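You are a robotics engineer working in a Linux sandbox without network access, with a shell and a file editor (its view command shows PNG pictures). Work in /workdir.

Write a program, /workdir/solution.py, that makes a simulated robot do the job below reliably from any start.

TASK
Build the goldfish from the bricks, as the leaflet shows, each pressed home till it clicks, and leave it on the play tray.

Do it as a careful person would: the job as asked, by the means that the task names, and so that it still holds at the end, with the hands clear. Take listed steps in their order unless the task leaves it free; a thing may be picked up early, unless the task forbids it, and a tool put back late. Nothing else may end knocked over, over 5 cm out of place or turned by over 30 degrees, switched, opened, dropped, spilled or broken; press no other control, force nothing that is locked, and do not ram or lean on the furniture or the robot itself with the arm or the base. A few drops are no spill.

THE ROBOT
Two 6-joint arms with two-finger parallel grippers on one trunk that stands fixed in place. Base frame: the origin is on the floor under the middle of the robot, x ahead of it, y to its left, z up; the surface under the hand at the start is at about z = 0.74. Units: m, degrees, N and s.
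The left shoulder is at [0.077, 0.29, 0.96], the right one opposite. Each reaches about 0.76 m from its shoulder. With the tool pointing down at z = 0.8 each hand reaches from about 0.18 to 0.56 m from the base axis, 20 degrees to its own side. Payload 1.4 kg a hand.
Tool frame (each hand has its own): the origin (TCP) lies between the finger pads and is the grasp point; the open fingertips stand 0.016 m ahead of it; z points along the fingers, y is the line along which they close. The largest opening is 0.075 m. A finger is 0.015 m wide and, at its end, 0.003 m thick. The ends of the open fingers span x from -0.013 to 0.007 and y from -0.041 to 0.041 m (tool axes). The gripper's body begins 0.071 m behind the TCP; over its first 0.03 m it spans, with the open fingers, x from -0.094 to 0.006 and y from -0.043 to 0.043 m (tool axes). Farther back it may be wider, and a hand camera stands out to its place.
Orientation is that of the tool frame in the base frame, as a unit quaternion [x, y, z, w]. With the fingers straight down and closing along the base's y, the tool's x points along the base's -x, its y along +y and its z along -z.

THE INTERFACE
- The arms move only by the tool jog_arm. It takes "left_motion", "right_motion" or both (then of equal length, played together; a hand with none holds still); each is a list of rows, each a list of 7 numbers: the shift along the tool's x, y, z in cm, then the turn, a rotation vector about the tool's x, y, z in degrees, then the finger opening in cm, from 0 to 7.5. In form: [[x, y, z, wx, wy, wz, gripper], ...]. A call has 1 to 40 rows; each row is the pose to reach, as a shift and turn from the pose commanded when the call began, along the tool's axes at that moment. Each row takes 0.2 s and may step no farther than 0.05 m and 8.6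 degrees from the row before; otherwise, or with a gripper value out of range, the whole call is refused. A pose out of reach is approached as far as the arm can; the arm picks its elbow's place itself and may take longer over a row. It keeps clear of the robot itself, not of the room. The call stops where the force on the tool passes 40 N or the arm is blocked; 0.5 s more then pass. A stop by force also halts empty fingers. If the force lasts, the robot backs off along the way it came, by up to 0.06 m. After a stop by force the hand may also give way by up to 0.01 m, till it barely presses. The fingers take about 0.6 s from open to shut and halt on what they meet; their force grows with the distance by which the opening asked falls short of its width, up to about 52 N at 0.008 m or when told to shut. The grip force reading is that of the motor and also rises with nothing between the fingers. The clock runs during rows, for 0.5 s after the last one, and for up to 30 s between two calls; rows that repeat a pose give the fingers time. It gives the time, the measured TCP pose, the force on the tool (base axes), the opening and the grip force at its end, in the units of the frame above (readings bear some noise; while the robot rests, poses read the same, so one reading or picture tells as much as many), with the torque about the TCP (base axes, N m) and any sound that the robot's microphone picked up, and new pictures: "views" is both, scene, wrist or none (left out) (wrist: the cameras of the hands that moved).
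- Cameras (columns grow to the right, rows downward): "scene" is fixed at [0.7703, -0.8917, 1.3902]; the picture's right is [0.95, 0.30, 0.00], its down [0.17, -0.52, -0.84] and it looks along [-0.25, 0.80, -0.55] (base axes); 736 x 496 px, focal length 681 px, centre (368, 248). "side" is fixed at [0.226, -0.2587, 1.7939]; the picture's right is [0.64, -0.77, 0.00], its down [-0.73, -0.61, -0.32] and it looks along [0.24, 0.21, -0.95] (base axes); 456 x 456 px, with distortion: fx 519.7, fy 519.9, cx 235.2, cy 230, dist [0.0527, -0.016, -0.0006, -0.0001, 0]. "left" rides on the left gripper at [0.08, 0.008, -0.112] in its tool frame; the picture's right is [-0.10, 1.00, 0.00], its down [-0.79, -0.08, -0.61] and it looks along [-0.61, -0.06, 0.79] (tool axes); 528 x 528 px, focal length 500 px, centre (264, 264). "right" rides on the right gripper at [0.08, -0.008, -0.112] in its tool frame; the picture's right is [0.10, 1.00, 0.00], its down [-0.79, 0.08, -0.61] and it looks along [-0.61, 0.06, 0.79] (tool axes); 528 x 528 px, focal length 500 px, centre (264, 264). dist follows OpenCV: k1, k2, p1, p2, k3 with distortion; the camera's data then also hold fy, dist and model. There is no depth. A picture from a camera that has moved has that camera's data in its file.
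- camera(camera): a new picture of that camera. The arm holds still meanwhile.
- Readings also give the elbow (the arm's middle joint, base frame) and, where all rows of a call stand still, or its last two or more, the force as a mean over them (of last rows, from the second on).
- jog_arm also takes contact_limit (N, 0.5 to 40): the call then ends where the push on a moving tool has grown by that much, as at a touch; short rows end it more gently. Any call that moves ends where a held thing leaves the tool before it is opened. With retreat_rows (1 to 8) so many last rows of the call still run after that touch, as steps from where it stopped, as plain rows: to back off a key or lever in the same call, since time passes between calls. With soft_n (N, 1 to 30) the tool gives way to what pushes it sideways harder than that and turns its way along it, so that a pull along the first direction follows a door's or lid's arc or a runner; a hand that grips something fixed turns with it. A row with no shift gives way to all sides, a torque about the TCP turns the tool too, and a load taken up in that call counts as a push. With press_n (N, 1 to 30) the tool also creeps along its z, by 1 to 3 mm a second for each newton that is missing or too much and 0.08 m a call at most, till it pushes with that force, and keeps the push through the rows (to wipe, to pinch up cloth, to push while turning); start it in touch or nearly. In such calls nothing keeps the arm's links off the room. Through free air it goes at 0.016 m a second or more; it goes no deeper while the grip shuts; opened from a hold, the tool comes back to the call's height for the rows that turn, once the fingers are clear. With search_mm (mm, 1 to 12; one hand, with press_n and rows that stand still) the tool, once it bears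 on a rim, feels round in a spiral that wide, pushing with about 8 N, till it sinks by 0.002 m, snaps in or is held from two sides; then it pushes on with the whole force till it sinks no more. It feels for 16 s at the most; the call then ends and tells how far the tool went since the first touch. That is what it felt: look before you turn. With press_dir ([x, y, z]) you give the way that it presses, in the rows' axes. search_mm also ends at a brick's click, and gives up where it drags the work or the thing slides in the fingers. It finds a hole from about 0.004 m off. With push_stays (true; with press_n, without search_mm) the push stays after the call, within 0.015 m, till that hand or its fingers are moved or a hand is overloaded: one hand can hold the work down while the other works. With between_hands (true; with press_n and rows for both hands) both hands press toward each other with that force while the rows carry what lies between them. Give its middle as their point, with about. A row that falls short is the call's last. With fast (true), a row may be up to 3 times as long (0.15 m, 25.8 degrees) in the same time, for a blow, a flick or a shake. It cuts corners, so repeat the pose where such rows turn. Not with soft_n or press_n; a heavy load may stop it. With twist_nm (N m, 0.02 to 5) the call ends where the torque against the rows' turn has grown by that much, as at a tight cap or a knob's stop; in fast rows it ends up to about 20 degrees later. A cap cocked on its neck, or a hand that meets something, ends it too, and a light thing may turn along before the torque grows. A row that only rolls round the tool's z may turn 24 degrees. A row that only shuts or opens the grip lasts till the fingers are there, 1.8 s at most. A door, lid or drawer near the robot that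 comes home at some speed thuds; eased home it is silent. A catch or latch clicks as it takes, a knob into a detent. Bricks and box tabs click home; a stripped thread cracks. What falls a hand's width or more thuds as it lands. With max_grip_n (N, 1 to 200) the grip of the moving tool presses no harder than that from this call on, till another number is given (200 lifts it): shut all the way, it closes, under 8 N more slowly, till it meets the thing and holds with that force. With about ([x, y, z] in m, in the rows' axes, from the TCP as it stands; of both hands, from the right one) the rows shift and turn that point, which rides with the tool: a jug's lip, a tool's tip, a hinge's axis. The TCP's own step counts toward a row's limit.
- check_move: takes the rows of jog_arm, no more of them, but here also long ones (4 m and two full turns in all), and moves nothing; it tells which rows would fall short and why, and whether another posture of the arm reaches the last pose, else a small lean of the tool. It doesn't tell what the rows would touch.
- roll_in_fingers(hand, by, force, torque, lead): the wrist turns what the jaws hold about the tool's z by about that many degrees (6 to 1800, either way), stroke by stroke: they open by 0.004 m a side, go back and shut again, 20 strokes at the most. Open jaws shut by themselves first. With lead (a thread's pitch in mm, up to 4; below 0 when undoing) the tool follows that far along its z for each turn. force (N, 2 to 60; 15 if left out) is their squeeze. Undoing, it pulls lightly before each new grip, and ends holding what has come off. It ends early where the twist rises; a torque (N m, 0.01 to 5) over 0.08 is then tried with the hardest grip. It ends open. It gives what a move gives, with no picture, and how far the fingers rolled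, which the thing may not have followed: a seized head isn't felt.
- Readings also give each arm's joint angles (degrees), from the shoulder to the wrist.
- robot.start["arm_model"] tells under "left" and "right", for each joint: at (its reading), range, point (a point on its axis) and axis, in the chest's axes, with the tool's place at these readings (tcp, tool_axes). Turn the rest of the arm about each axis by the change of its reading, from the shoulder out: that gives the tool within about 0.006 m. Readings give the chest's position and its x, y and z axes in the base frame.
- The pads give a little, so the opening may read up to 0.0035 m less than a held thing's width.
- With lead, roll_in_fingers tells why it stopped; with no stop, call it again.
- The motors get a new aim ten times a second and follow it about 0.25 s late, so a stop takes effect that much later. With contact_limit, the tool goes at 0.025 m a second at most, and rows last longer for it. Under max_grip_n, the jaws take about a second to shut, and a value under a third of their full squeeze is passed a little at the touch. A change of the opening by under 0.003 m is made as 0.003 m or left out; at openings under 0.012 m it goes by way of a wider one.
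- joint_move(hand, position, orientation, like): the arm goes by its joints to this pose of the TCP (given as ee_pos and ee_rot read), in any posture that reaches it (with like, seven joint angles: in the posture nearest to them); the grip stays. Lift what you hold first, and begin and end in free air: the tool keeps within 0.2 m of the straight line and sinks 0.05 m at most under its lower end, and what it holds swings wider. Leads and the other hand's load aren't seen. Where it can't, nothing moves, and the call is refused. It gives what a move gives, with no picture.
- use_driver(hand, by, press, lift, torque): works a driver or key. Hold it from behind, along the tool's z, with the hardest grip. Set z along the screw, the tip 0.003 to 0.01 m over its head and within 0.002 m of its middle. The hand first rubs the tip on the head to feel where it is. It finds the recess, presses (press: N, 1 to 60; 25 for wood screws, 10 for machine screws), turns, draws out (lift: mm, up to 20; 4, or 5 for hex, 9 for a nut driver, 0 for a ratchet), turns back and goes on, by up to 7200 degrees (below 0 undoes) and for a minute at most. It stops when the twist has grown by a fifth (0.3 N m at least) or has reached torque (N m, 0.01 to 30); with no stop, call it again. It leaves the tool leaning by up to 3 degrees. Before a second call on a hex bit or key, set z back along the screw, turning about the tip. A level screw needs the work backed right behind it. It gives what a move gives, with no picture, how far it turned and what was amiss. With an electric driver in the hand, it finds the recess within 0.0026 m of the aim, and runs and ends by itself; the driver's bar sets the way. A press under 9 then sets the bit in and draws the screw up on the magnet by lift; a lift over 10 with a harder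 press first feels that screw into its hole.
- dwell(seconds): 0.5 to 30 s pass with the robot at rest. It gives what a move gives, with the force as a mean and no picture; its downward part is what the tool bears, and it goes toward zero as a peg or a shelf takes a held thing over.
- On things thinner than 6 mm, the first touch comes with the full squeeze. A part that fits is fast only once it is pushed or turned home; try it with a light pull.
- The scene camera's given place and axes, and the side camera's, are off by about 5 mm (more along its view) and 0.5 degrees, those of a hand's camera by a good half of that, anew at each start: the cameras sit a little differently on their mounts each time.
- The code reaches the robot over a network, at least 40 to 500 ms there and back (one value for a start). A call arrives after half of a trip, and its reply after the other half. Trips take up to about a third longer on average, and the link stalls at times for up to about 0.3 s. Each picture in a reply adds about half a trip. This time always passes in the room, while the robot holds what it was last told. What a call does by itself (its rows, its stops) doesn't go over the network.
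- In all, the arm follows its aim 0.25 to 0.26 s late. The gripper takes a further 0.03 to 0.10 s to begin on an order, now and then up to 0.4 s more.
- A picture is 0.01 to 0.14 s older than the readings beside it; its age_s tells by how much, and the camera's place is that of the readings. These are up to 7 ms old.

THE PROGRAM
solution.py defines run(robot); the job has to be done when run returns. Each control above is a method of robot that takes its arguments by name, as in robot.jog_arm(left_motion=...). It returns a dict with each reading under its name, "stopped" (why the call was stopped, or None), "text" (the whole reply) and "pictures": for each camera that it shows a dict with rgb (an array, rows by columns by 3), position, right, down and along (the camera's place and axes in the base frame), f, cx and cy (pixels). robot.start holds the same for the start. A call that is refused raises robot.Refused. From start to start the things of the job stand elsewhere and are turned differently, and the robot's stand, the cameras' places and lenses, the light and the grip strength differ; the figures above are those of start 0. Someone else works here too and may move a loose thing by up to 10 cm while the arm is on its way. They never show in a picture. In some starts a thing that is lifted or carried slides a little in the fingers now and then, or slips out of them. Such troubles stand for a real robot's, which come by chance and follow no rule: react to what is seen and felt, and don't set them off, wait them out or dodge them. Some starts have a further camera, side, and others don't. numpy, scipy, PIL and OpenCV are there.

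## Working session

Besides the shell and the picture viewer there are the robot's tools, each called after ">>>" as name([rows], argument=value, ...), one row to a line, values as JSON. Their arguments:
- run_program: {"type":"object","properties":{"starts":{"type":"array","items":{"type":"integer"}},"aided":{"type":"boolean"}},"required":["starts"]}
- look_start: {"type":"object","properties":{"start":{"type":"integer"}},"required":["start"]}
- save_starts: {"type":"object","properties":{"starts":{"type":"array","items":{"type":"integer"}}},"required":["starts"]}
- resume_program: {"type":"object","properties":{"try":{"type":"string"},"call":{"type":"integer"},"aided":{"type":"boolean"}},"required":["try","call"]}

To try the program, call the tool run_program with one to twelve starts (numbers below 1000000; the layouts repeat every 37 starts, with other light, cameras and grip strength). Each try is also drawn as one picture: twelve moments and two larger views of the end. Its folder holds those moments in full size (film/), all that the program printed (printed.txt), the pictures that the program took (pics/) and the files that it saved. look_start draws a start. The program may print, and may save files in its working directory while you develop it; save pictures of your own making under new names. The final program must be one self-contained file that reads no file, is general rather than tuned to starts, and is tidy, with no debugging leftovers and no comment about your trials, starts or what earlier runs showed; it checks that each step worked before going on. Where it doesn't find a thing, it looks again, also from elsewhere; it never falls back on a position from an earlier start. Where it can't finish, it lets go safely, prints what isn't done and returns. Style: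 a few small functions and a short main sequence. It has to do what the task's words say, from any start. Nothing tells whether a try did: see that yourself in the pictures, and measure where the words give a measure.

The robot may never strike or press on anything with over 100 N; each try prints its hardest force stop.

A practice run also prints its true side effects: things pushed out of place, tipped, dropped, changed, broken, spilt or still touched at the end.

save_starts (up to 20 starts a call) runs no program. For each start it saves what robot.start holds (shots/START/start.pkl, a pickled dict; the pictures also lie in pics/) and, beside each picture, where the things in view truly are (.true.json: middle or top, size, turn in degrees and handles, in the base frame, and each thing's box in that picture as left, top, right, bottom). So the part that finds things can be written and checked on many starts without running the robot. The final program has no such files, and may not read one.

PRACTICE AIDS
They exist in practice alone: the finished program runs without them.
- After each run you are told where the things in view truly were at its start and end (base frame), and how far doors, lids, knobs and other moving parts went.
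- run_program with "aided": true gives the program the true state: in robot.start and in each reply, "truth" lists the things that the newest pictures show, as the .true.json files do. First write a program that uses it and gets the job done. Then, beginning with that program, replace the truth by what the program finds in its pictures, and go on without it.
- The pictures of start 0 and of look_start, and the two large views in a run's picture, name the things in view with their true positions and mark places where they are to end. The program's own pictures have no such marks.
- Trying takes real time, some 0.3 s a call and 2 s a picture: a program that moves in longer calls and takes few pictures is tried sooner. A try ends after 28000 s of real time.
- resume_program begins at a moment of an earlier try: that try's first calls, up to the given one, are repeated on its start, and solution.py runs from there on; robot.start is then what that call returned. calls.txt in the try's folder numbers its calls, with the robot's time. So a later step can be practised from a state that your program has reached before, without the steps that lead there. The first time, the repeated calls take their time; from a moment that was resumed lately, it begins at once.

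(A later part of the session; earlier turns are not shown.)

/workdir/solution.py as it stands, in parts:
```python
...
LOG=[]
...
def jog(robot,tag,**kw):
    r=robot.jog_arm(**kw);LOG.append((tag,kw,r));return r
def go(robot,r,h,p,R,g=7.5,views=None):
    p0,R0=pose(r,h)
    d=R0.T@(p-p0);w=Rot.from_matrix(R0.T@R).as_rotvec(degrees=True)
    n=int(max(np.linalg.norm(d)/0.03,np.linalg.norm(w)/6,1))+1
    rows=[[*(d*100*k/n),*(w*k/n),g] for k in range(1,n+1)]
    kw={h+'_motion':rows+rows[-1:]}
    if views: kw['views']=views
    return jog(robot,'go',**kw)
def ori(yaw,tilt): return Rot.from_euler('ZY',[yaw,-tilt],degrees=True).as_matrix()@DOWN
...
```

View /workdir/dev/v0.png

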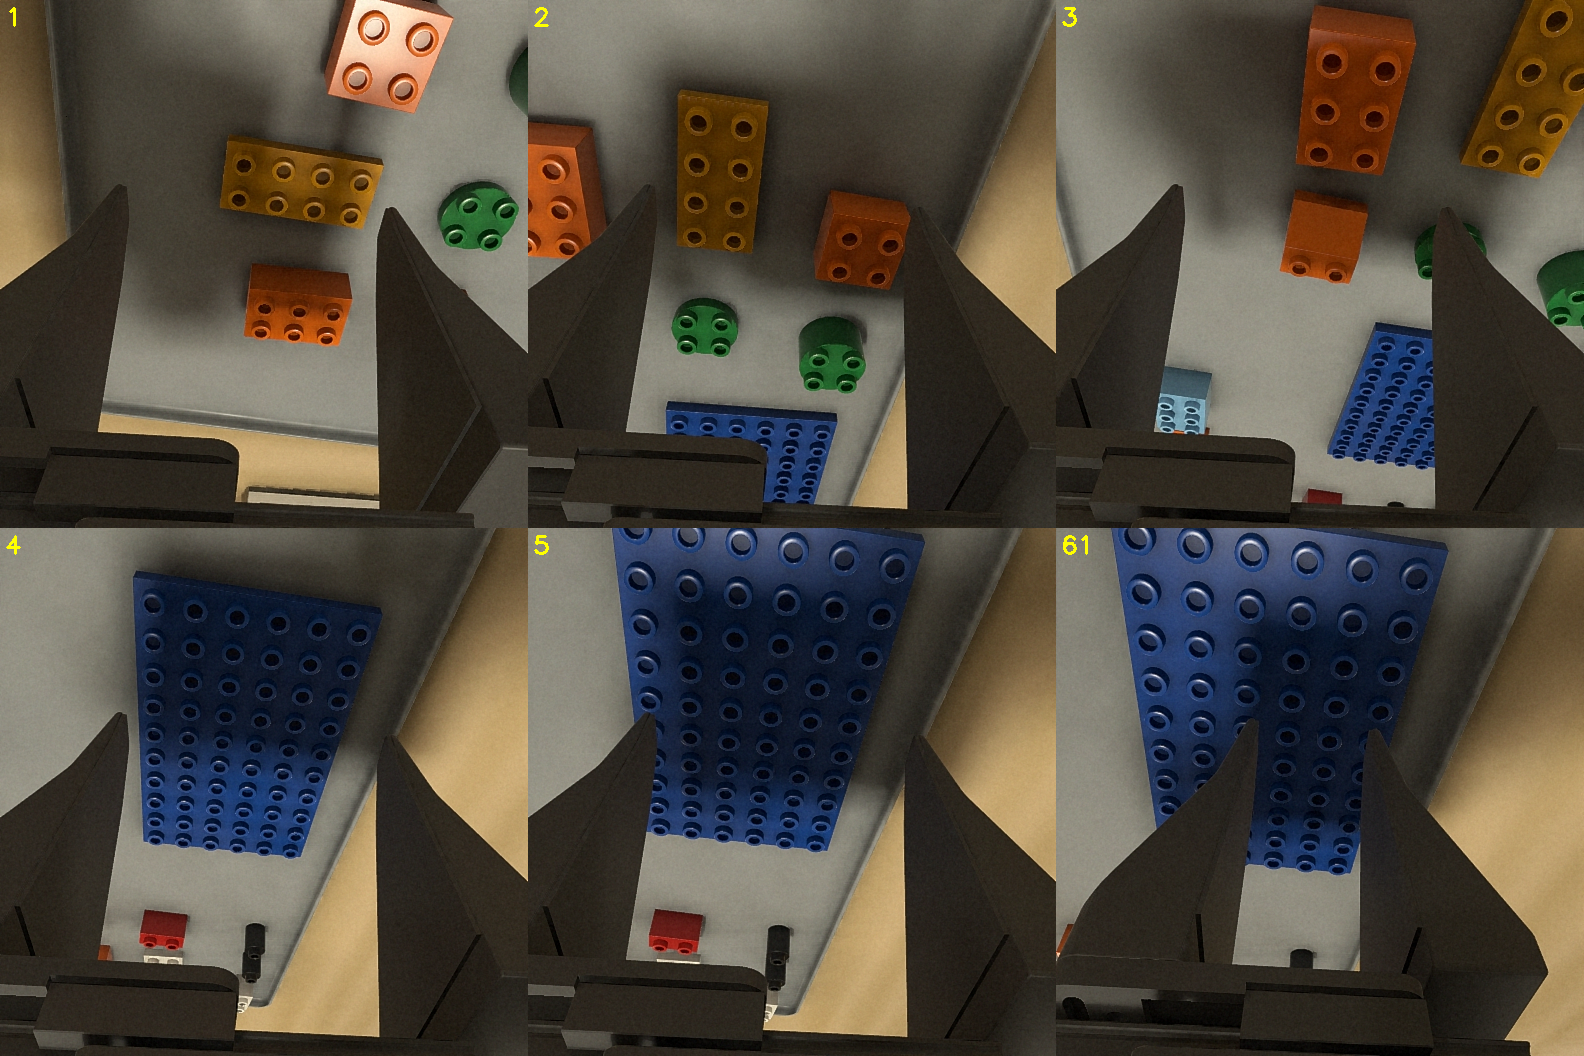

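View /workdir/dev/v1.png

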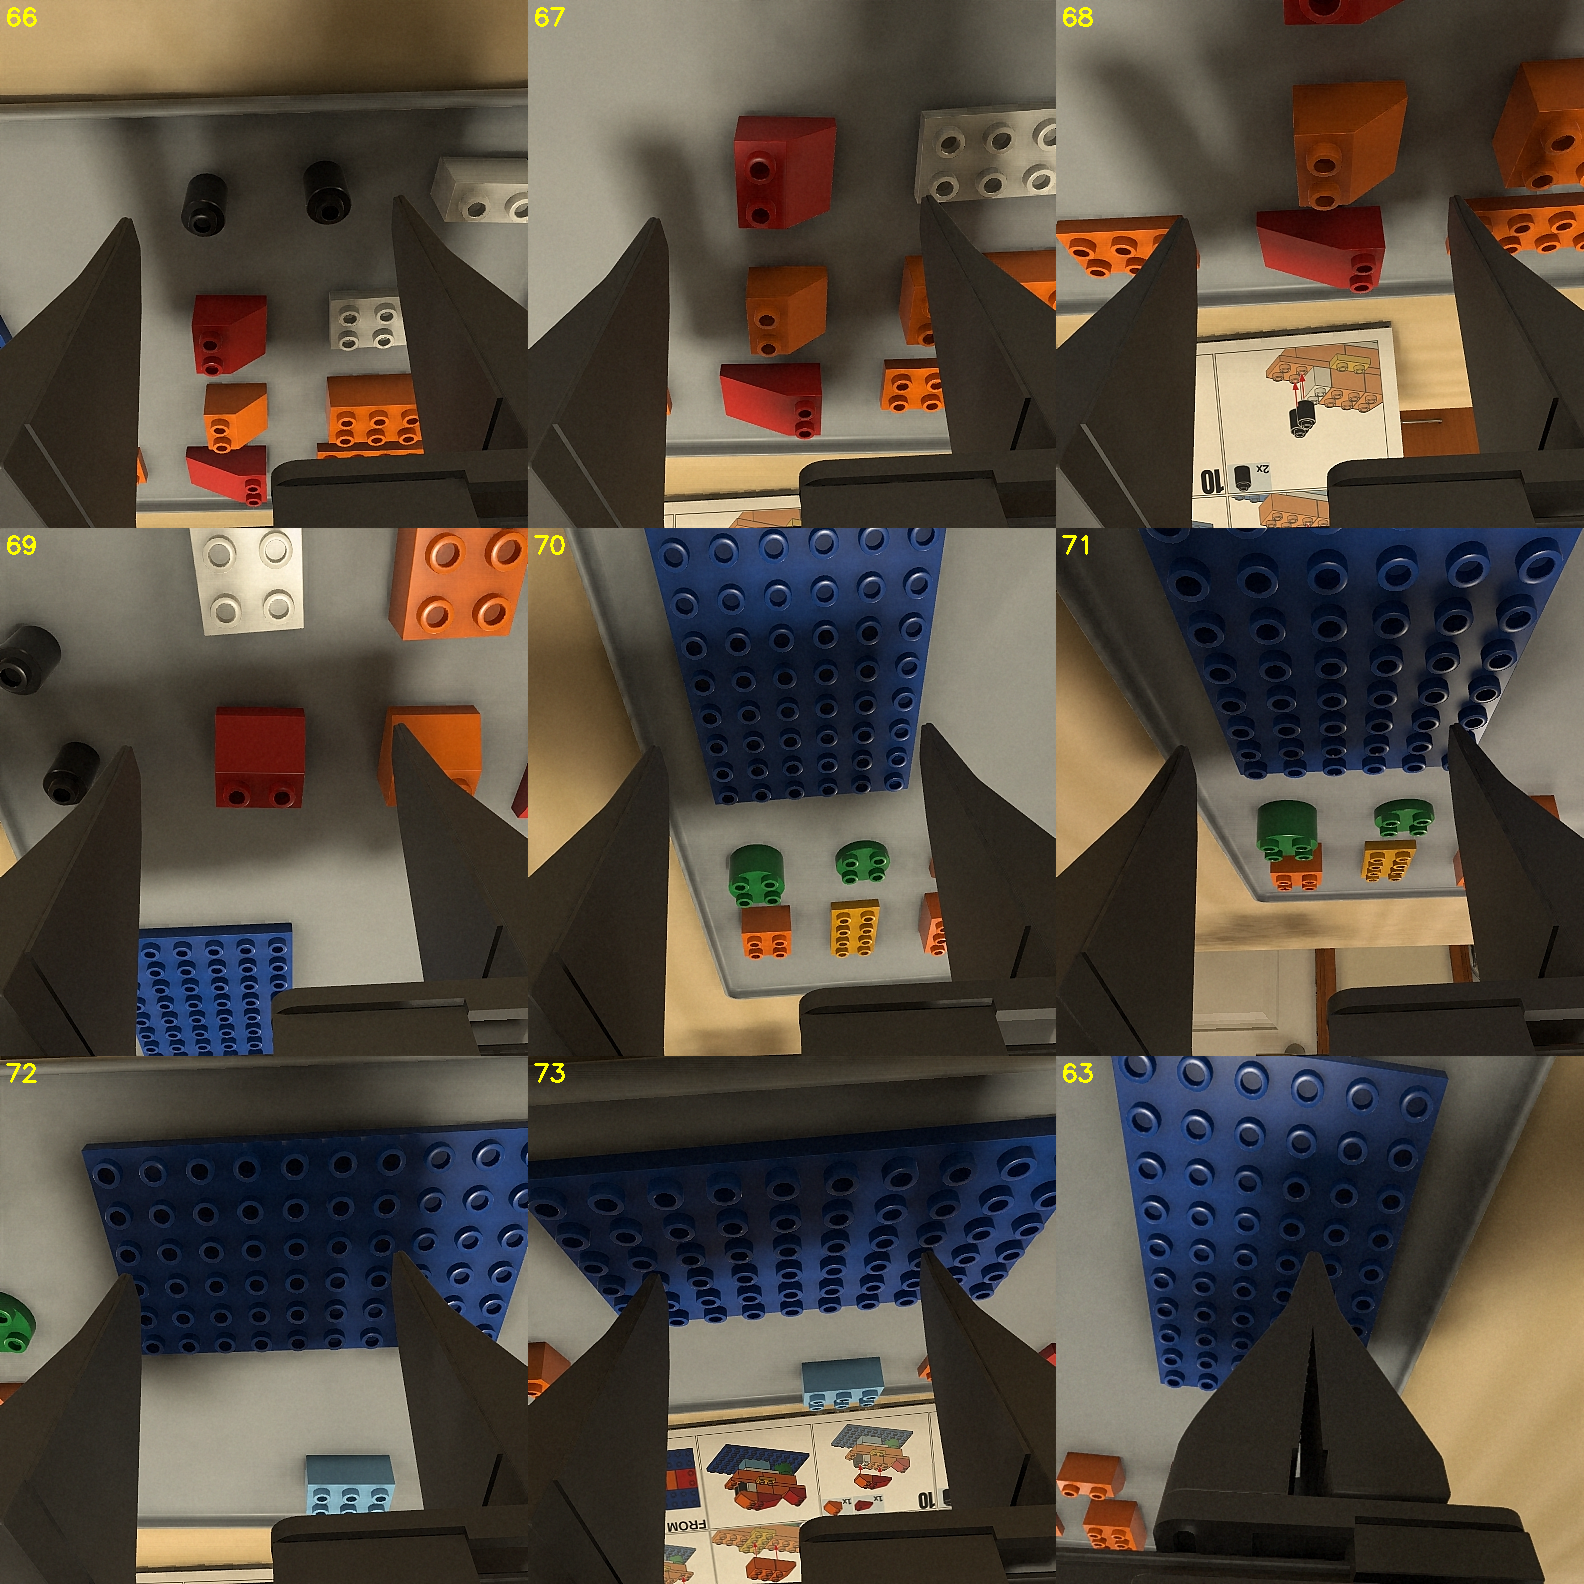

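```bash
cd /workdir; cat > dev/vis0.py <<'E'
import numpy as np, cv2
from scipy.spatial.transform import Rotation as Rot
G=dict(ro=0.0048,ri=0.0032,sh=0.0042,gap=0.0002,lip=0.0045,plate=0.0064)
PITCH=0.016
def frame(R=np.eye(3),p=(0,0,0)):
    T=np.eye(4);T[:3,:3]=R;T[:3,3]=p;return T
def flat(x,y,z,yaw): return frame(Rot.from_euler('z',yaw,degrees=True).as_matrix(),(x,y,z))
inv=np.linalg.inv
def apply(T,P): return P@T[:3,:3].T+T[:3,3]
def twist(v): return frame(Rot.from_rotvec(v[3:]).as_matrix(),v[:3])
def untwist(T): return np.r_[T[:3,3],Rot.from_matrix(T[:3,:3]).as_rotvec()]
def segment(a,b,step=0.002):
    a,b=np.array(a,float),np.array(b,float);n=max(int(np.linalg.norm(b-a)/step),1)
    t=(np.arange(n)+.5)[:,None]/n
    return np.hstack([a+t*(b-a),np.tile((b-a)/np.linalg.norm(b-a),(n,1))])
def circle(x,y,z,r,n):
    a=(np.arange(n)+.5)*2*np.pi/n
    return np.stack([x+r*np.cos(a),y+r*np.sin(a),z+0*a,-np.sin(a),np.cos(a),0*a],1)
def tag(e,k): return np.c_[e,np.full(len(e),k)]
class Part:
    def __init__(s,name,nx,ny,plates,shape='box'):
        s.name,s.nx,s.ny,s.shape=name,nx,ny,shape
        a,b,h=nx*PITCH/2-G['gap'],ny*PITCH/2-G['gap'],plates*G['plate']
        s.a,s.b,s.h=a,b,h
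        s.studs=np.array([((i-(nx-1)/2)*PITCH,(j-(ny-1)/2)*PITCH) for i in range(1 if shape=='slope' else nx) for j in range(ny)])
        E=[]
        if shape=='round':
            E+=[tag(circle(0,0,0,a,24*nx),0),tag(circle(0,0,h,a,24*nx),1)]
        else:
            prof=[(-a,0),(a,0),(a,G['lip']),(-a+PITCH-G['gap'],h),(-a,h)] if shape=='slope' else [(-a,0),(a,0),(a,h),(-a,h)]
            pl=[(0,1,0,b),(0,-1,0,b)]
            for (x0,z0),(x1,z1) in zip(prof,prof[1:]+prof[:1]):
                k=0 if z0==z1==0 else 1 if z0==z1 else 2
                E+=[tag(segment((x0,y,z0),(x1,y,z1)),k) for y in(-b,b)]+[tag(segment((x0,-b,z0),(x0,b,z0)),0 if z0==0 else 1)]
                n=np.array([z1-z0,0,x0-x1]);n/=np.linalg.norm(n);pl.append((*n,n[0]*x0+n[2]*z0))
            s.planes=np.array(pl)
        for x,y in s.studs:
            E+=[tag(circle(x,y,h+G['sh'],G['ro'],16),3),tag(circle(x,y,h+G['sh'],G['ri'],16),4),tag(circle(x,y,h,G['ro'],16),5)]
        s.edges=np.vstack(E)
        s.cyl=np.array([(x,y,G['ro'],h,h+G['sh']) for x,y in s.studs]+([(0,0,a,0,h)] if shape=='round' else []))
    def outline(s,eye):
        E=[s.edges]
        for x,y,r,z0,z1 in s.cyl:
            d=eye[:2]-(x,y);L=np.linalg.norm(d)
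            if L>r:
                for sg in(-1,1):
                    a=np.arctan2(d[1],d[0])+sg*np.arccos(r/L);c=(x+r*np.cos(a),y+r*np.sin(a))
                    E.append(tag(segment((*c,z0),(*c,z1)),6))
        return np.vstack(E)
    def hides(s,P,eye,grow=-0.0002):
        D=eye-P
        c=s.cyl
        ox,oy=P[:,0,None]-c[:,0],P[:,1,None]-c[:,1]
        A=(D[:,0]**2+D[:,1]**2)[:,None]+1e-12;B=ox*D[:,0,None]+oy*D[:,1,None]
        disc=B*B-A*(ox*ox+oy*oy-(c[:,2]+grow)**2);q=np.sqrt(np.maximum(disc,0))
        za,zb=(c[:,3]-grow-P[:,2,None])/D[:,2,None],(c[:,4]+grow-P[:,2,None])/D[:,2,None]
        lo=np.maximum(np.maximum((-B-q)/A,np.minimum(za,zb)),0);hi=np.minimum(np.minimum((-B+q)/A,np.maximum(za,zb)),1)
        hid=((disc>0)&(lo<hi)).any(1)
        if s.shape!='round':
            num=s.planes[:,3]+grow-P@s.planes[:,:3].T;den=D@s.planes[:,:3].T
            t=num/np.where(den==0,1e-12,den)
            hid|=np.where(den<0,t,0).max(1).clip(0)<np.where(den>=0,t,1).min(1).clip(None,1)
        return hid
class View:
    def __init__(s,p):
        s.rgb=p['rgb'];s.f=p['f'];s.c=np.array([p['cx'],p['cy']])-0.5
        R=np.stack([p['right'],p['down'],p['along']],1);s.T=frame(Rot.from_matrix(R).as_matrix(),p['position'])
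        L=cv2.GaussianBlur(np.log(s.rgb.astype(np.float32)+20),(0,0),0.9)
        s.gx,s.gy=cv2.Sobel(L,-1,1,0,scale=1/8),cv2.Sobel(L,-1,0,1,scale=1/8)
        s.free=np.ones(s.rgb.shape[:2],np.uint8)
    def pix(s,P): return P[...,:2]/P[...,2:]*s.f+s.c
def sample(img,uv):
    uv=uv.astype(np.float32);return cv2.remap(img,uv[...,0],uv[...,1],cv2.INTER_LINEAR)
def visible(v,parts,T,others=()):
    eye=inv(T)[:3,3];E=[]
    for p,A in parts:
        e=p.outline(apply(inv(A),eye)).copy();e[:,:3]=apply(A,e[:,:3]);e[:,3:6]=e[:,3:6]@A[:3,:3].T;E.append(e)
    E=np.vstack(E)
    E=E[sample(v.free,v.pix(apply(T,E[:,:3]))[None])[0]>0]
    for p,A in parts:
        B=inv(A);E=E[~p.hides(apply(B,E[:,:3]),apply(B,eye))]
    for p,A in others:
        B=inv(A)@T;E=E[~p.hides(apply(B,E[:,:3]),apply(B,eye),0.001)]
    return E
def project(v,E,T):
    X=apply(T,E[:,:3]);uv=v.pix(X);t=v.pix(X+1e-4*E[:,3:6]@T[:3,:3].T)-uv
    n=np.stack([t[:,1],-t[:,0]],1);return X,uv,n/(np.linalg.norm(n,axis=1)[:,None]+1e-12)
def measure(v,uv,n,sig):
    k=np.arange(-np.ceil(2.5*sig)-1,np.ceil(2.5*sig)+1.01,0.5)
    q=uv[:,None]+k[:,None]*n[:,None]
    gx,gy=sample(v.gx,q),sample(v.gy,q)
    m=np.linalg.norm(gx*n[:,0,None,None]+gy*n[:,1,None,None],axis=2)
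    w=np.linalg.norm(gx*n[:,1,None,None]-gy*n[:,0,None,None],axis=2)
    peak=(m[:,1:-1]>=m[:,:-2])&(m[:,1:-1]>m[:,2:])
    st=np.maximum(m-w,0);st=(st/(st+0.05))[:,1:-1]
    sc=peak*st*np.exp(-.5*(k[1:-1]/sig)**2)
    j=sc.argmax(1);i=np.arange(len(j))
    a,b,c=m[i,j],m[i,j+1],m[i,j+2]
    return k[j+1]+0.25*np.clip((a-c)/(a-2*b+c-1e-9),-1,1),sc[i,j]
def refine(v,parts,T0,sd,others=(),sigs=(3,3,2,2,1.5,1.5,1,1,1,1)):
    T=T0;W=np.diag(1/np.array(sd)**2)
    for it,sig in enumerate(sigs):
        if it in(0,4): E=visible(v,parts,T,others)
        X,uv,n=project(v,E,T)
        d,w=measure(v,uv,n,sig)
        g=np.c_[n,-(n*X[:,:2]).sum(1)/X[:,2]]*(v.f/X[:,2:])@T[:3,:3]
        J=np.c_[g,np.cross(E[:,:3],g)]
        H=(J.T*w)@J
        T=T@twist(np.linalg.solve(H+W,(J.T*w)@d-W@untwist(inv(T0)@T)))
    return T,E,d,w,H
def bins(v):
    out=[]
    for a in np.arange(8)*np.pi/8:
        c,s=np.float32(np.cos(a)),np.float32(np.sin(a))
        st=np.maximum(np.linalg.norm(v.gx*c+v.gy*s,axis=2)-np.linalg.norm(v.gx*s-v.gy*c,axis=2),0)
        out.append(cv2.GaussianBlur(st/(st+.03),(0,0),1.2))
    return np.array(out)
def search(v,parts,T,r=60,yaws=(0,),scales=(1,)):
    M=np.pad(bins(v),((0,0),(r,r),(r,r)),constant_values=0.1);best=(-1,)
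    for yaw in yaws:
      for sc in scales:
        A=T@flat(0,0,0,yaw);A[:3,3]*=sc
        E=visible(v,parts,A);X,uv,n=project(v,E,A)
        b=np.round(np.arctan2(n[:,1],n[:,0])/np.pi*8).astype(int)%8
        S=np.zeros((2*r+1,2*r+1),np.float32)
        for (x,y),k in zip(np.round(uv).astype(int).clip(0,527),b): S+=M[k,y:y+2*r+1,x:x+2*r+1]
        S/=len(E);y,x=np.unravel_index(S.argmax(),S.shape)
        if S[y,x]>best[0]:
            A[:2,3]+=np.array([x-r,y-r])*A[2,3]/v.f;best=(S[y,x],A)
    return best
def draw(im,v,E,T,col=(0,255,0),k=1):
    for u in v.pix(apply(T,E[:,:3])): cv2.circle(im,tuple(np.round(((u+.5)*k-.5)*16).astype(int)),10,col,-1,cv2.LINE_AA,4)
E
cat > dev/e2.py <<'E'
import sys,time; sys.path.insert(0,'dev')
from kin import *
from vis0 import *
L=pickle.load(open('runs/006_start29/log.pkl','rb'))
base=Part('base',10,6,1);B=flat(0.458,0.015,0.744,88)
parts=[(base,np.eye(4))]
def fingers(v):
    r=v.rgb.astype(int);m=((r.max(2)<75)&(r[...,2]<=r[...,0]+3)).astype(np.uint8);m[:170]=0
    m=cv2.morphologyEx(m,cv2.MORPH_OPEN,np.ones((9,9)));v.free=1-cv2.dilate(m,np.ones((9,9)))
ims=[];C=np.eye(4);res={}
for i in list(range(4,64))+[70,71,72,73]:
    tag_,kw,r=L[i];h='right' if 'right_motion' in kw else 'left'
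    v=View(r['pictures'][h]);fingers(v)
    t=time.time()
    T0=inv(v.T)@B
    if i in(4,5,70,71,72,73):
        s,T=search(v,parts,T0,50,(-4,-2,0,2,4),(0.95,0.975,1,1.025,1.05))
    else: T=C@T0
    T,E,d,w,H=refine(v,parts,T,[.01]*3+[.1]*3)
    T,E,d,w,H=refine(v,parts,T,[.01]*3+[.1]*3)
    C=T@inv(T0)
    tool=frame(Rot.from_quat(r[h+'_ee_rot']).as_matrix(),r[h+'_ee_pos'])
    true=B@inv(T)@inv(v.T)@tool
    e=untwist(inv(tool)@true)
    res[i]=(T,true)
    print(i,tag_,(e[:3]*1000).round(2),np.degrees(e[3:]).round(2),len(E),w.mean().round(2),[round(float(np.average(d[E[:,6]==k],weights=w[E[:,6]==k]+1e-9)),2) for k in(3,4,5)],round(time.time()-t,2))
    if i in(4,70,71,73):
        im=cv2.resize(v.rgb[...,::-1],None,fx=1.6,fy=1.6,interpolation=cv2.INTER_CUBIC);im=cv2.convertScaleAbs(im,alpha=1.6);draw(im,v,E,T,k=1.6);ims.append(im)
pickle.dump(res,open('dev/e2.pkl','wb'))
cv2.imwrite('dev/v.png',np.vstack([np.hstack(ims[:2]),np.hstack(ims[2:])]))
E
python3 dev/e2.py
```

```text
4 go [1.29 1.47 0.57] [ 0.88  1.74 -0.68] 2978 0.6 [0.15, 0.74, 0.21] 1.04
5 go [1.49 1.46 0.04] [ 1.02  1.55 -0.69] 2698 0.6 [0.29, 0.73, 0.22] 0.84
6 step0 [1.46 1.48 0.15] [ 1.01  1.55 -0.7 ] 2697 0.6 [0.3, 0.72, 0.22] 0.18
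7 step0 [0.96 1.57 0.21] [ 0.97  1.57 -0.7 ] 2705 0.6 [0.29, 0.74, 0.24] 0.18
8 step0 [0.53 1.87 0.26] [ 0.97  1.55 -0.76] 2704 0.6 [0.28, 0.73, 0.22] 0.18
9 step0 [0.01 2.55 0.45] [ 0.91  1.58 -0.86] 2685 0.6 [0.29, 0.72, 0.2] 0.18
10 step0 [-0.32  2.65  0.69] [ 0.92  1.62 -0.89] 2676 0.61 [0.28, 0.72, 0.22] 0.17
11 step0 [-0.41  2.92  0.61] [ 0.92  1.61 -0.88] 2674 0.6 [0.27, 0.72, 0.23] 0.18
12 step0 [0.67 2.3  0.41] [ 0.94  1.63 -0.75] 2673 0.6 [0.28, 0.72, 0.21] 0.18
13 step0 [1.21 1.47 0.31] [ 0.95  1.61 -0.66] 2674 0.6 [0.29, 0.72, 0.21] 0.18
14 step0 [0.53 2.17 0.31] [ 0.96  1.6  -0.79] 2675 0.6 [0.27, 0.72, 0.2] 0.18
15 step0 [0.98 1.77 0.39] [ 0.94  1.6  -0.69] 2676 0.6 [0.28, 0.72, 0.22] 0.18
16 step0 [ 1.57  1.2  -0.06] [ 1.02  1.54 -0.66] 2709 0.6 [0.27, 0.72, 0.21] 0.18
17 step0 [1.3  1.26 0.03] [ 1.01  1.56 -0.68] 2711 0.6 [0.29, 0.75, 0.23] 0.18
18 step1 [1.52 1.14 0.12] [ 1.01  1.55 -0.66] 2688 0.61 [0.29, 0.75, 0.22] 0.18
19 step1 [1.68 1.09 0.41] [ 1.    1.56 -0.65] 2633 0.59 [0.31, 0.76, 0.23] 0.18
20 step1 [1.52 1.27 0.42] [ 0.98  1.6  -0.65] 2620 0.6 [0.3, 0.73, 0.22] 0.18
21 step1 [1.82 1.03 0.59] [ 0.99  1.58 -0.67] 2619 0.6 [0.28, 0.72, 0.24] 0.17
22 step1 [1.78 1.37 0.66] [ 0.99  1.6  -0.66] 2601 0.61 [0.31, 0.73, 0.24] 0.17
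23 step1 [1.69 1.54 0.8 ] [ 1.02  1.6  -0.64] 2589 0.61 [0.3, 0.7, 0.24] 0.17
24 step1 [1.56 1.54 0.73] [ 1.03  1.61 -0.65] 2585 0.6 [0.29, 0.7, 0.25] 0.17
25 step1 [1.59 1.55 0.82] [ 1.03  1.6  -0.65] 2586 0.61 [0.29, 0.7, 0.24] 0.17
26 step1 [1.49 1.58 0.6 ] [ 1.04  1.6  -0.65] 2591 0.61 [0.3, 0.7, 0.25] 0.17
27 step1 [1.32 1.51 0.69] [ 1.04  1.61 -0.66] 2588 0.61 [0.3, 0.72, 0.24] 0.17
28 step1 [0.69 1.63 0.34] [ 0.93  1.53 -0.75] 2551 0.6 [0.29, 0.73, 0.22] 0.17
29 step1 [0.07 2.33 0.49] [ 0.96  1.54 -0.81] 2567 0.6 [0.31, 0.74, 0.24] 0.17
30 step2 [0.06 2.37 0.43] [ 0.95  1.53 -0.82] 2560 0.59 [0.29, 0.75, 0.23] 0.18
31 step2 [0.43 1.84 0.3 ] [ 0.98  1.56 -0.75] 2561 0.6 [0.31, 0.74, 0.25] 0.17
32 step2 [0.31 2.1  0.38] [ 0.95  1.57 -0.77] 2562 0.59 [0.3, 0.75, 0.24] 0.16
33 step2 [0.42 2.15 0.33] [ 0.97  1.57 -0.79] 2553 0.59 [0.3, 0.75, 0.23] 0.17
34 step2 [0.56 1.96 0.36] [ 0.94  1.56 -0.78] 2560 0.59 [0.32, 0.75, 0.23] 0.17
35 step2 [0.07 2.25 0.47] [ 0.93  1.56 -0.83] 2558 0.59 [0.31, 0.76, 0.23] 0.17
36 step2 [0.39 2.1  0.53] [ 0.95  1.55 -0.79] 2562 0.6 [0.31, 0.75, 0.23] 0.17
37 step2 [0.28 2.13 0.58] [ 0.96  1.55 -0.8 ] 2560 0.6 [0.31, 0.75, 0.22] 0.17
38 step2 [0.31 2.24 0.63] [ 0.96  1.56 -0.82] 2561 0.6 [0.3, 0.75, 0.23] 0.17
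39 step2 [-0.11  2.41  0.53] [ 0.94  1.56 -0.84] 2559 0.59 [0.31, 0.75, 0.22] 0.16
40 step2 [0.02 2.4  0.61] [ 0.93  1.55 -0.84] 2562 0.6 [0.3, 0.75, 0.23] 0.16
41 step2 [-0.2   2.5   0.58] [ 0.95  1.56 -0.86] 2559 0.6 [0.3, 0.73, 0.24] 0.16
42 step3 [0.96 2.16 0.98] [ 0.9   1.62 -0.8 ] 2628 0.6 [0.3, 0.73, 0.24] 0.18
43 step3 [1.69 1.75 0.83] [ 0.93  1.61 -0.67] 2681 0.61 [0.28, 0.71, 0.23] 0.18
44 step3 [1.79 1.47 0.95] [ 0.94  1.6  -0.67] 2709 0.6 [0.29, 0.72, 0.22] 0.18
45 step3 [1.76 1.38 0.66] [ 1.11  1.64 -0.66] 2754 0.61 [0.3, 0.74, 0.24] 0.18
46 step3 [1.34 1.35 0.45] [ 1.12  1.66 -0.72] 2746 0.6 [0.3, 0.73, 0.23] 0.18
47 step3 [0.61 1.88 0.21] [ 1.15  1.68 -0.77] 2695 0.6 [0.29, 0.73, 0.25] 0.17
48 step4 [1.46 1.1  0.28] [ 1.07  1.57 -0.65] 2696 0.6 [0.29, 0.74, 0.21] 0.17
49 step4 [1.23 1.01 0.16] [ 1.06  1.49 -0.64] 2704 0.6 [0.3, 0.71, 0.23] 0.17
50 step4 [ 1.12  1.13 -0.01] [ 1.1   1.52 -0.65] 2746 0.6 [0.29, 0.72, 0.22] 0.18
51 step4 [1.04 1.45 0.18] [ 1.12  1.62 -0.69] 2746 0.6 [0.28, 0.71, 0.22] 0.17
52 step4 [0.75 2.25 0.7 ] [ 1.06  1.72 -0.79] 2687 0.6 [0.32, 0.71, 0.23] 0.17
53 step4 [0.13 2.55 0.92] [ 1.06  1.78 -0.89] 2640 0.61 [0.31, 0.7, 0.23] 0.17
54 step5 [-0.02  2.61  0.83] [ 1.05  1.79 -0.95] 2642 0.61 [0.32, 0.69, 0.23] 0.16
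55 step5 [0.12 2.73 1.04] [ 1.09  1.75 -0.97] 2653 0.6 [0.3, 0.7, 0.25] 0.17
56 step5 [-0.04  2.77  0.62] [ 1.17  1.7  -0.98] 2669 0.61 [0.3, 0.69, 0.24] 0.16
57 step5 [0.03 2.76 0.87] [ 1.13  1.73 -0.93] 2668 0.6 [0.3, 0.71, 0.23] 0.16
58 step5 [0.17 2.69 1.22] [ 1.08  1.74 -0.87] 2651 0.6 [0.32, 0.72, 0.22] 0.17
59 step5 [0.48 2.56 0.95] [ 1.01  1.7  -0.78] 2629 0.61 [0.3, 0.7, 0.23] 0.17
60 grip [0.11 3.19 1.19] [ 1.08  1.73 -0.87] 2433 0.61 [0.31, 0.66, 0.24] 0.15
61 grip [0.05 3.06 1.12] [ 1.12  1.7  -0.89] 2228 0.61 [0.33, 0.64, 0.26] 0.15
62 grip [0.04 2.99 1.05] [ 1.13  1.74 -0.92] 2145 0.61 [0.34, 0.63, 0.25] 0.14
63 grip [-0.    3.01  1.09] [ 1.16  1.78 -0.91] 2108 0.63 [0.35, 0.65, 0.25] 0.14
70 go [1.75 1.41 3.83] [-1.1   1.56 -0.54] 2255 0.66 [0.39, 0.53, 0.21] 0.68
71 go [2.25 0.11 4.88] [-0.7   1.67 -0.25] 1927 0.66 [0.34, 0.61, 0.23] 0.62
72 go [-1.36  2.36  5.69] [-0.77 -0.82 -0.64] 2590 0.62 [0.46, 0.66, 0.24] 0.76
73 go [0.34 3.57 4.86] [-0.81 -0.61 -0.45] 2541 0.63 [0.22, 0.7, 0.29] 0.8
```

View /workdir/dev/v.png

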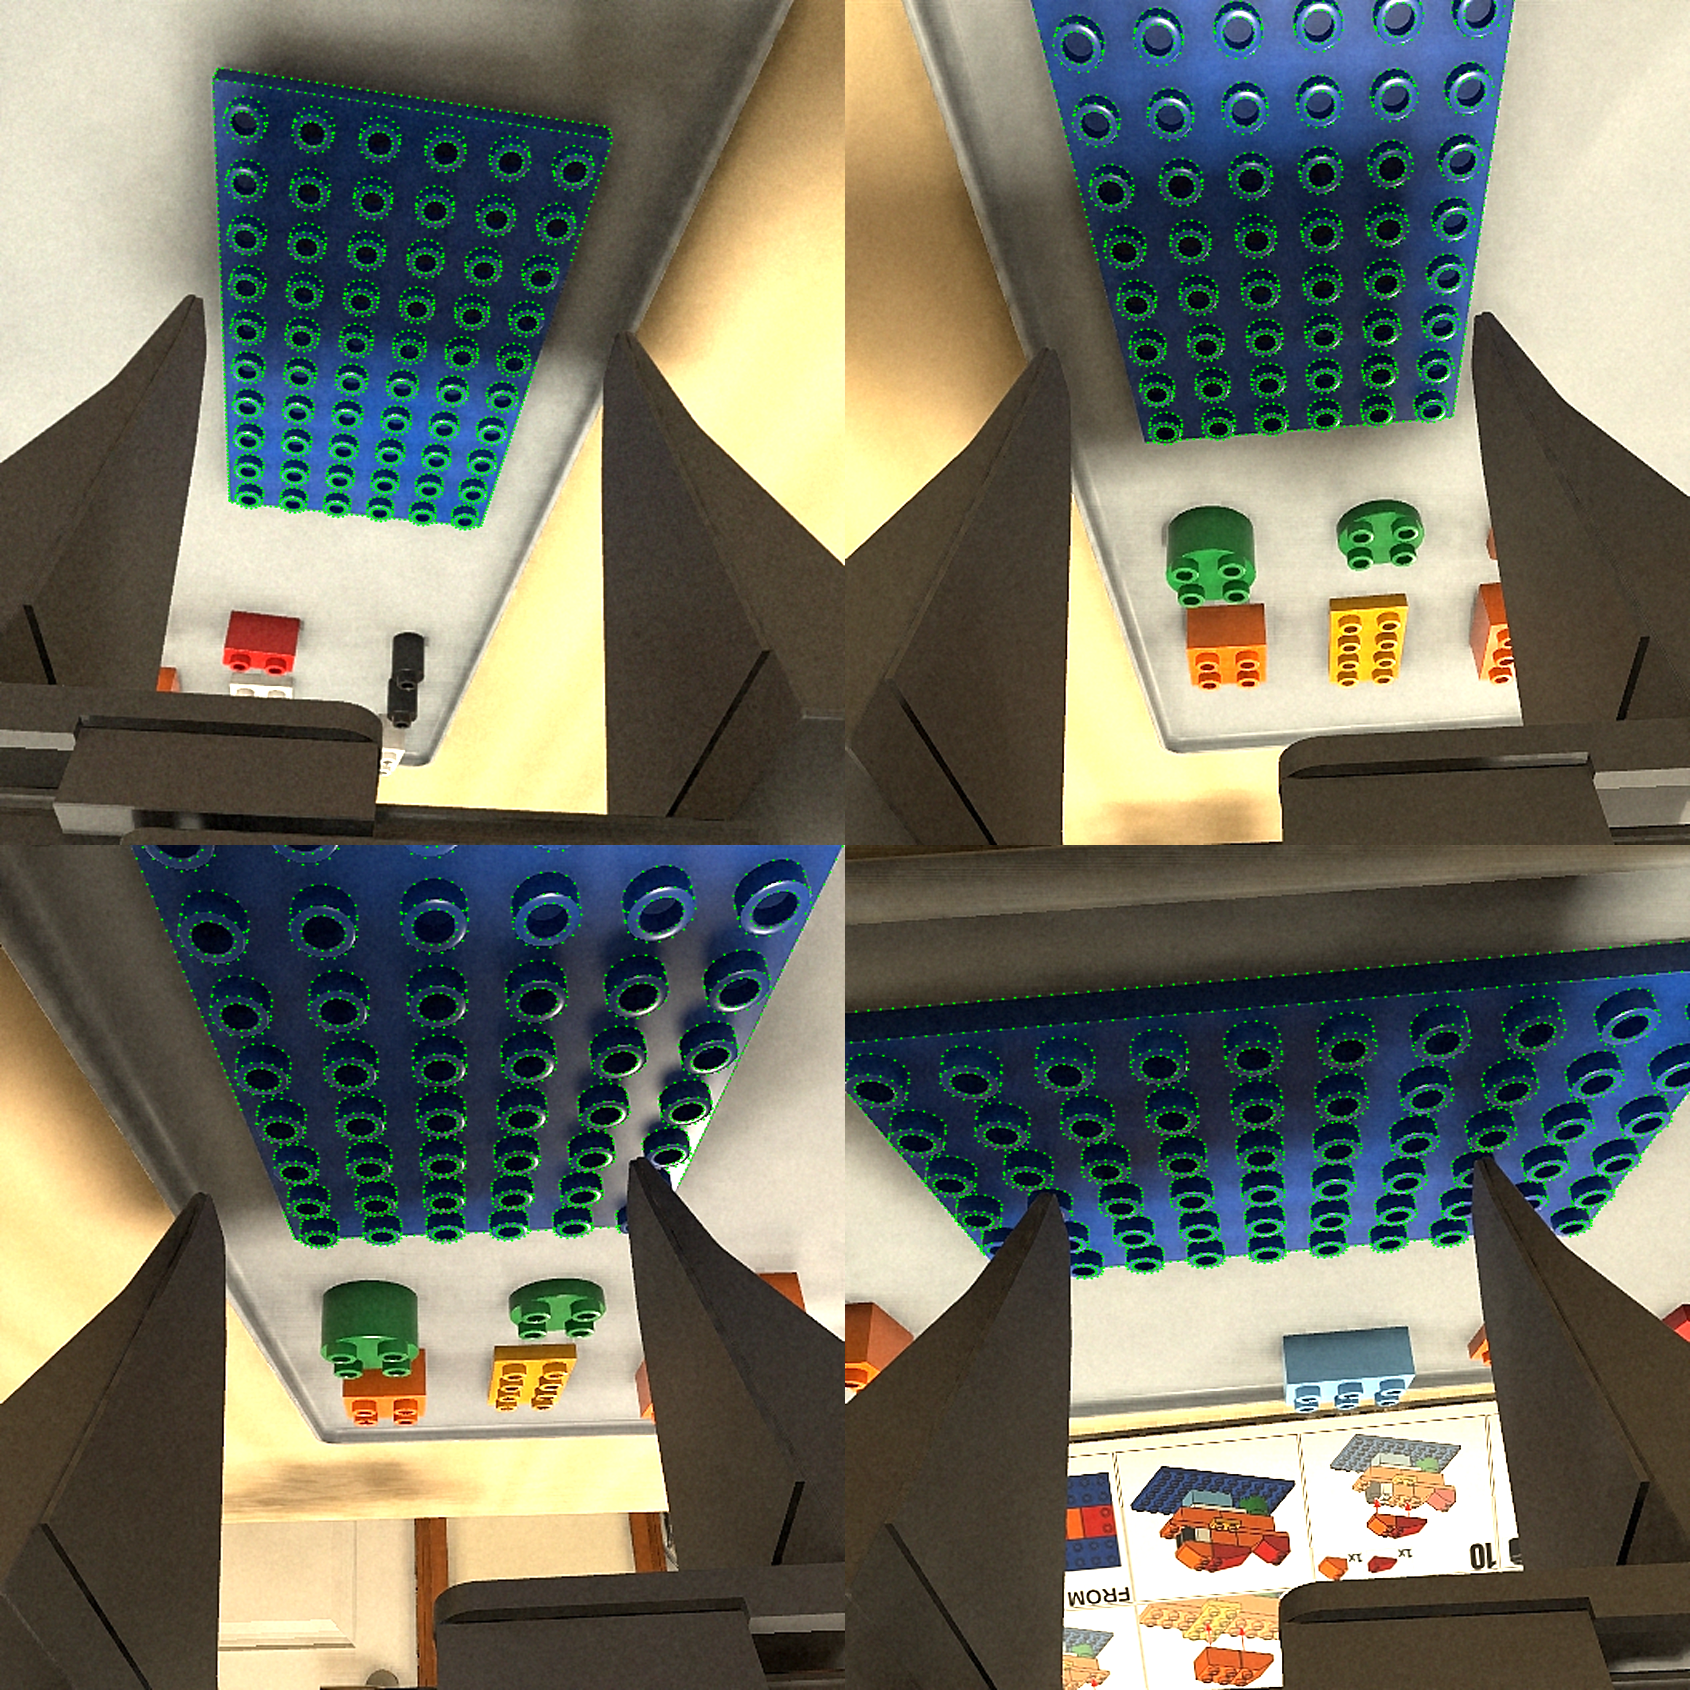

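```bash
cd /workdir; cat > dev/e3.py <<'E'
import sys,time; sys.path.insert(0,'dev')
from kin import *
from vis0 import *
import vis0
L=pickle.load(open('runs/006_start29/log.pkl','rb'));res=pickle.load(open('dev/e2.pkl','rb'))
def fingers(v):
    r=v.rgb.astype(int);m=((r.max(2)<75)&(r[...,2]<=r[...,0]+3)&(r[...,0]<1.6*r[...,1])).astype(np.uint8);m[:170]=0
    m=cv2.morphologyEx(m,cv2.MORPH_OPEN,np.ones((9,9)));v.free=1-cv2.dilate(m,np.ones((9,9)))
def view(i):
    tag_,kw,r=L[i];h='right' if 'right_motion' in kw else 'left'
    v=View(r['pictures'][h]);fingers(v);return v
V={i:view(i) for i in (4,5,70,71,72,73,66,67,68,69,1,2,3)}
def score():
    parts=[(Part('base',10,6,1),np.eye(4))];o=[]
    for i in (5,70,71,72,73):
        T,E,d,w,H=refine(V[i],parts,res[i][0],[.01]*3+[.1]*3,sigs=(1.5,1.5,1,1,1))
        X,uv,n=project(V[i],E,T);d,w=measure(V[i],uv,n,0.7)
        o.append([w[E[:,6]==k].mean() for k in (0,1,3,4,5,6)]+[w.mean()])
    return np.nanmean(o,0).round(3)
for k,vals in (('ri',(2.7,2.85,3,3.15)),('sh',(3.8,4,4.2,4.4,4.6)),('ro',(4.5,4.6,4.7,4.8)),('gap',(0,0.1,0.2,0.3))):
    sc=[]
    for x in vals:
        G[k]=x/1000;s=score();sc.append(s[-1]);print(k,x,s)
    G[k]=vals[int(np.argmax(sc))]/1000
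print(G)
ims=[]
for i,spec,pos in ((67,(2,2,3,'slope'),(0.5,0.2,84)),(69,(2,2,3,'slope'),(0.5,0.2,84)),(68,(3,2,3,'slope'),(0.620,0.185,-94)),(68,(2,2,3,'slope'),(0.559,0.196,86)),(3,(3,2,3),(0.538,-0.198,90)),(66,(1,1,3,'round'),(0.429,0.243,0))):
    v=V[i];p=Part('x',*spec)
    if i==66: v.free[:300,150:370]=1
    s,T=search(v,[(p,np.eye(4))],inv(v.T)@flat(pos[0],pos[1],0.744,pos[2]),40,(-4,-2,0,2,4),(0.975,1,1.025))
    out=[]
    for lip in (3,3.5,4,4.5,5,5.5,6,6.4,7) if 'slope' in spec else (4,):
        G['lip']=lip/1000;p=Part('x',*spec)
        T1,E,d,w,H=refine(v,[(p,np.eye(4))],T,[.01]*3+[.03]*3);out.append((round(w.mean(),3),lip,T1,E))
    print(i,[o[:2] for o in out]);_,lip,T,E=max(out,key=lambda o:o[0]);print(untwist(v.T@T))
    im=cv2.convertScaleAbs(cv2.resize(v.rgb[...,::-1],None,fx=3,fy=3,interpolation=cv2.INTER_CUBIC),alpha=1.5);draw(im,v,E,T,k=3)
    c=(v.pix(apply(T,np.array([0,0,.01])))*3).astype(int);ims.append(im[c[1]-220:c[1]+220,c[0]-240:c[0]+240])
cv2.imwrite('dev/v.png',np.vstack([np.hstack(ims[:3]),np.hstack(ims[3:])]))
E
python3 dev/e3.py 2>&1 | grep -v Warn | sed 's/np.float..//g'
python3 - <<'E'
s=open('/workdir/solution.py').read().split('def run')[0]
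open('/workdir/solution.py','w').write(s+'''
def run(robot):
    r=robot.start
    r=go(robot,r,'left',np.array([0.36,0.10,0.86]),ori(-90,35))
    r=go(robot,r,'right',np.array([0.36,-0.05,0.90]),ori(0,0))
    for g in (7.5,3.2,0):
        r=jog(robot,'g',right_motion=[[0,0,0,0,0,0,g]]*3,views='wrist')
        LOG.append(('cam',{},robot.camera(camera='left')))
    r=go(robot,r,'right',np.array([0.36,-0.05,0.90]),ori(90,0),g=3.2,views='wrist')
    LOG.append(('cam',{},robot.camera(camera='left')))
    r=go(robot,r,'right',np.array([0.36,-0.05,0.90]),ori(45,0),g=5,views='wrist')
    LOG.append(('cam',{},robot.camera(camera='left')))
    r=go(robot,r,'right',np.array([0.36,-0.05,0.90]),ori(90,0),g=0,views='wrist')
    LOG.append(('cam',{},robot.camera(camera='left')))
    pickle.dump(LOG,open('log.pkl','wb'))
''')
E
```

```text
  o.append([w[E[:,6]==k].mean() for k in (0,1,3,4,5,6)]+[w.mean()])
  ret = ret.dtype.type(ret / rcount)
ri 2.7 [0.58  0.703 0.503 0.676 0.643 0.446 0.593]
ri 2.85 [0.565 0.698 0.5   0.786 0.635 0.446 0.627]
ri 3 [0.568 0.701 0.499 0.751 0.633 0.447 0.615]
ri 3.15 [0.62  0.71  0.499 0.576 0.636 0.445 0.559]
sh 3.8 [0.687 0.535 0.502 0.779 0.649 0.437 0.628]
sh 4 [0.669 0.634 0.502 0.786 0.677 0.442 0.642]
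sh 4.2 [0.565 0.698 0.5   0.786 0.635 0.446 0.627]
sh 4.4 [0.48  0.724 0.495 0.778 0.565 0.451 0.61 ]
sh 4.6 [0.338 0.674 0.489 0.772 0.46  0.458 0.583]
ro 4.5 [0.617 0.641 0.577 0.772 0.547 0.355 0.632]
ro 4.6 [0.627 0.644 0.601 0.78  0.627 0.402 0.662]
ro 4.7 [0.652 0.639 0.572 0.785 0.681 0.437 0.666]
ro 4.8 [0.669 0.634 0.502 0.786 0.677 0.442 0.642]
gap 0 [0.398 0.498 0.571 0.778 0.675 0.441 0.652]
gap 0.1 [0.545 0.573 0.572 0.783 0.677 0.438 0.659]
gap 0.2 [0.652 0.639 0.572 0.785 0.681 0.437 0.666]
gap 0.3 [0.674 0.673 0.57  0.788 0.68  0.435 0.668]
{'ro': 0.0047, 'ri': 0.00285, 'sh': 0.004, 'gap': 0.0003, 'lip': 0.0045, 'plate': 0.0064}
67 [((0.587), 3), ((0.589), 3.5), ((0.592), 4), ((0.6), 4.5), ((0.607), 5), ((0.617), 5.5), ((0.627), 6), ((0.626), 6.4), ((0.632), 7)]
[0.4978 0.1974 0.7479 0.0001 0.0105 1.4567]
69 [((0.602), 3), ((0.601), 3.5), ((0.596), 4), ((0.587), 4.5), ((0.601), 5), ((0.627), 5.5), ((0.648), 6), ((0.653), 6.4), ((0.635), 7)]
[ 0.4985  0.1977  0.7478  0.0105 -0.0021  1.4555]
68 [((0.557), 3), ((0.586), 3.5), ((0.608), 4), ((0.632), 4.5), ((0.646), 5), ((0.665), 5.5), ((0.672), 6), ((0.68), 6.4), ((0.686), 7)]
[ 0.6203  0.1786  0.7469 -0.0036  0.0018 -1.6527]
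68 [((0.549), 3), ((0.565), 3.5), ((0.571), 4), ((0.578), 4.5), ((0.588), 5), ((0.6), 5.5), ((0.615), 6), ((0.616), 6.4), ((0.619), 7)]
[ 0.562   0.1927  0.7469 -0.0019 -0.0019  1.4978]
3 [((0.632), 4)]
[ 0.5403 -0.1983  0.7437  0.024  -0.0174  1.5548]
66 [((0.655), 4)]
[ 0.4301  0.24    0.7432 -0.0152  0.0254 -0.0697]
```

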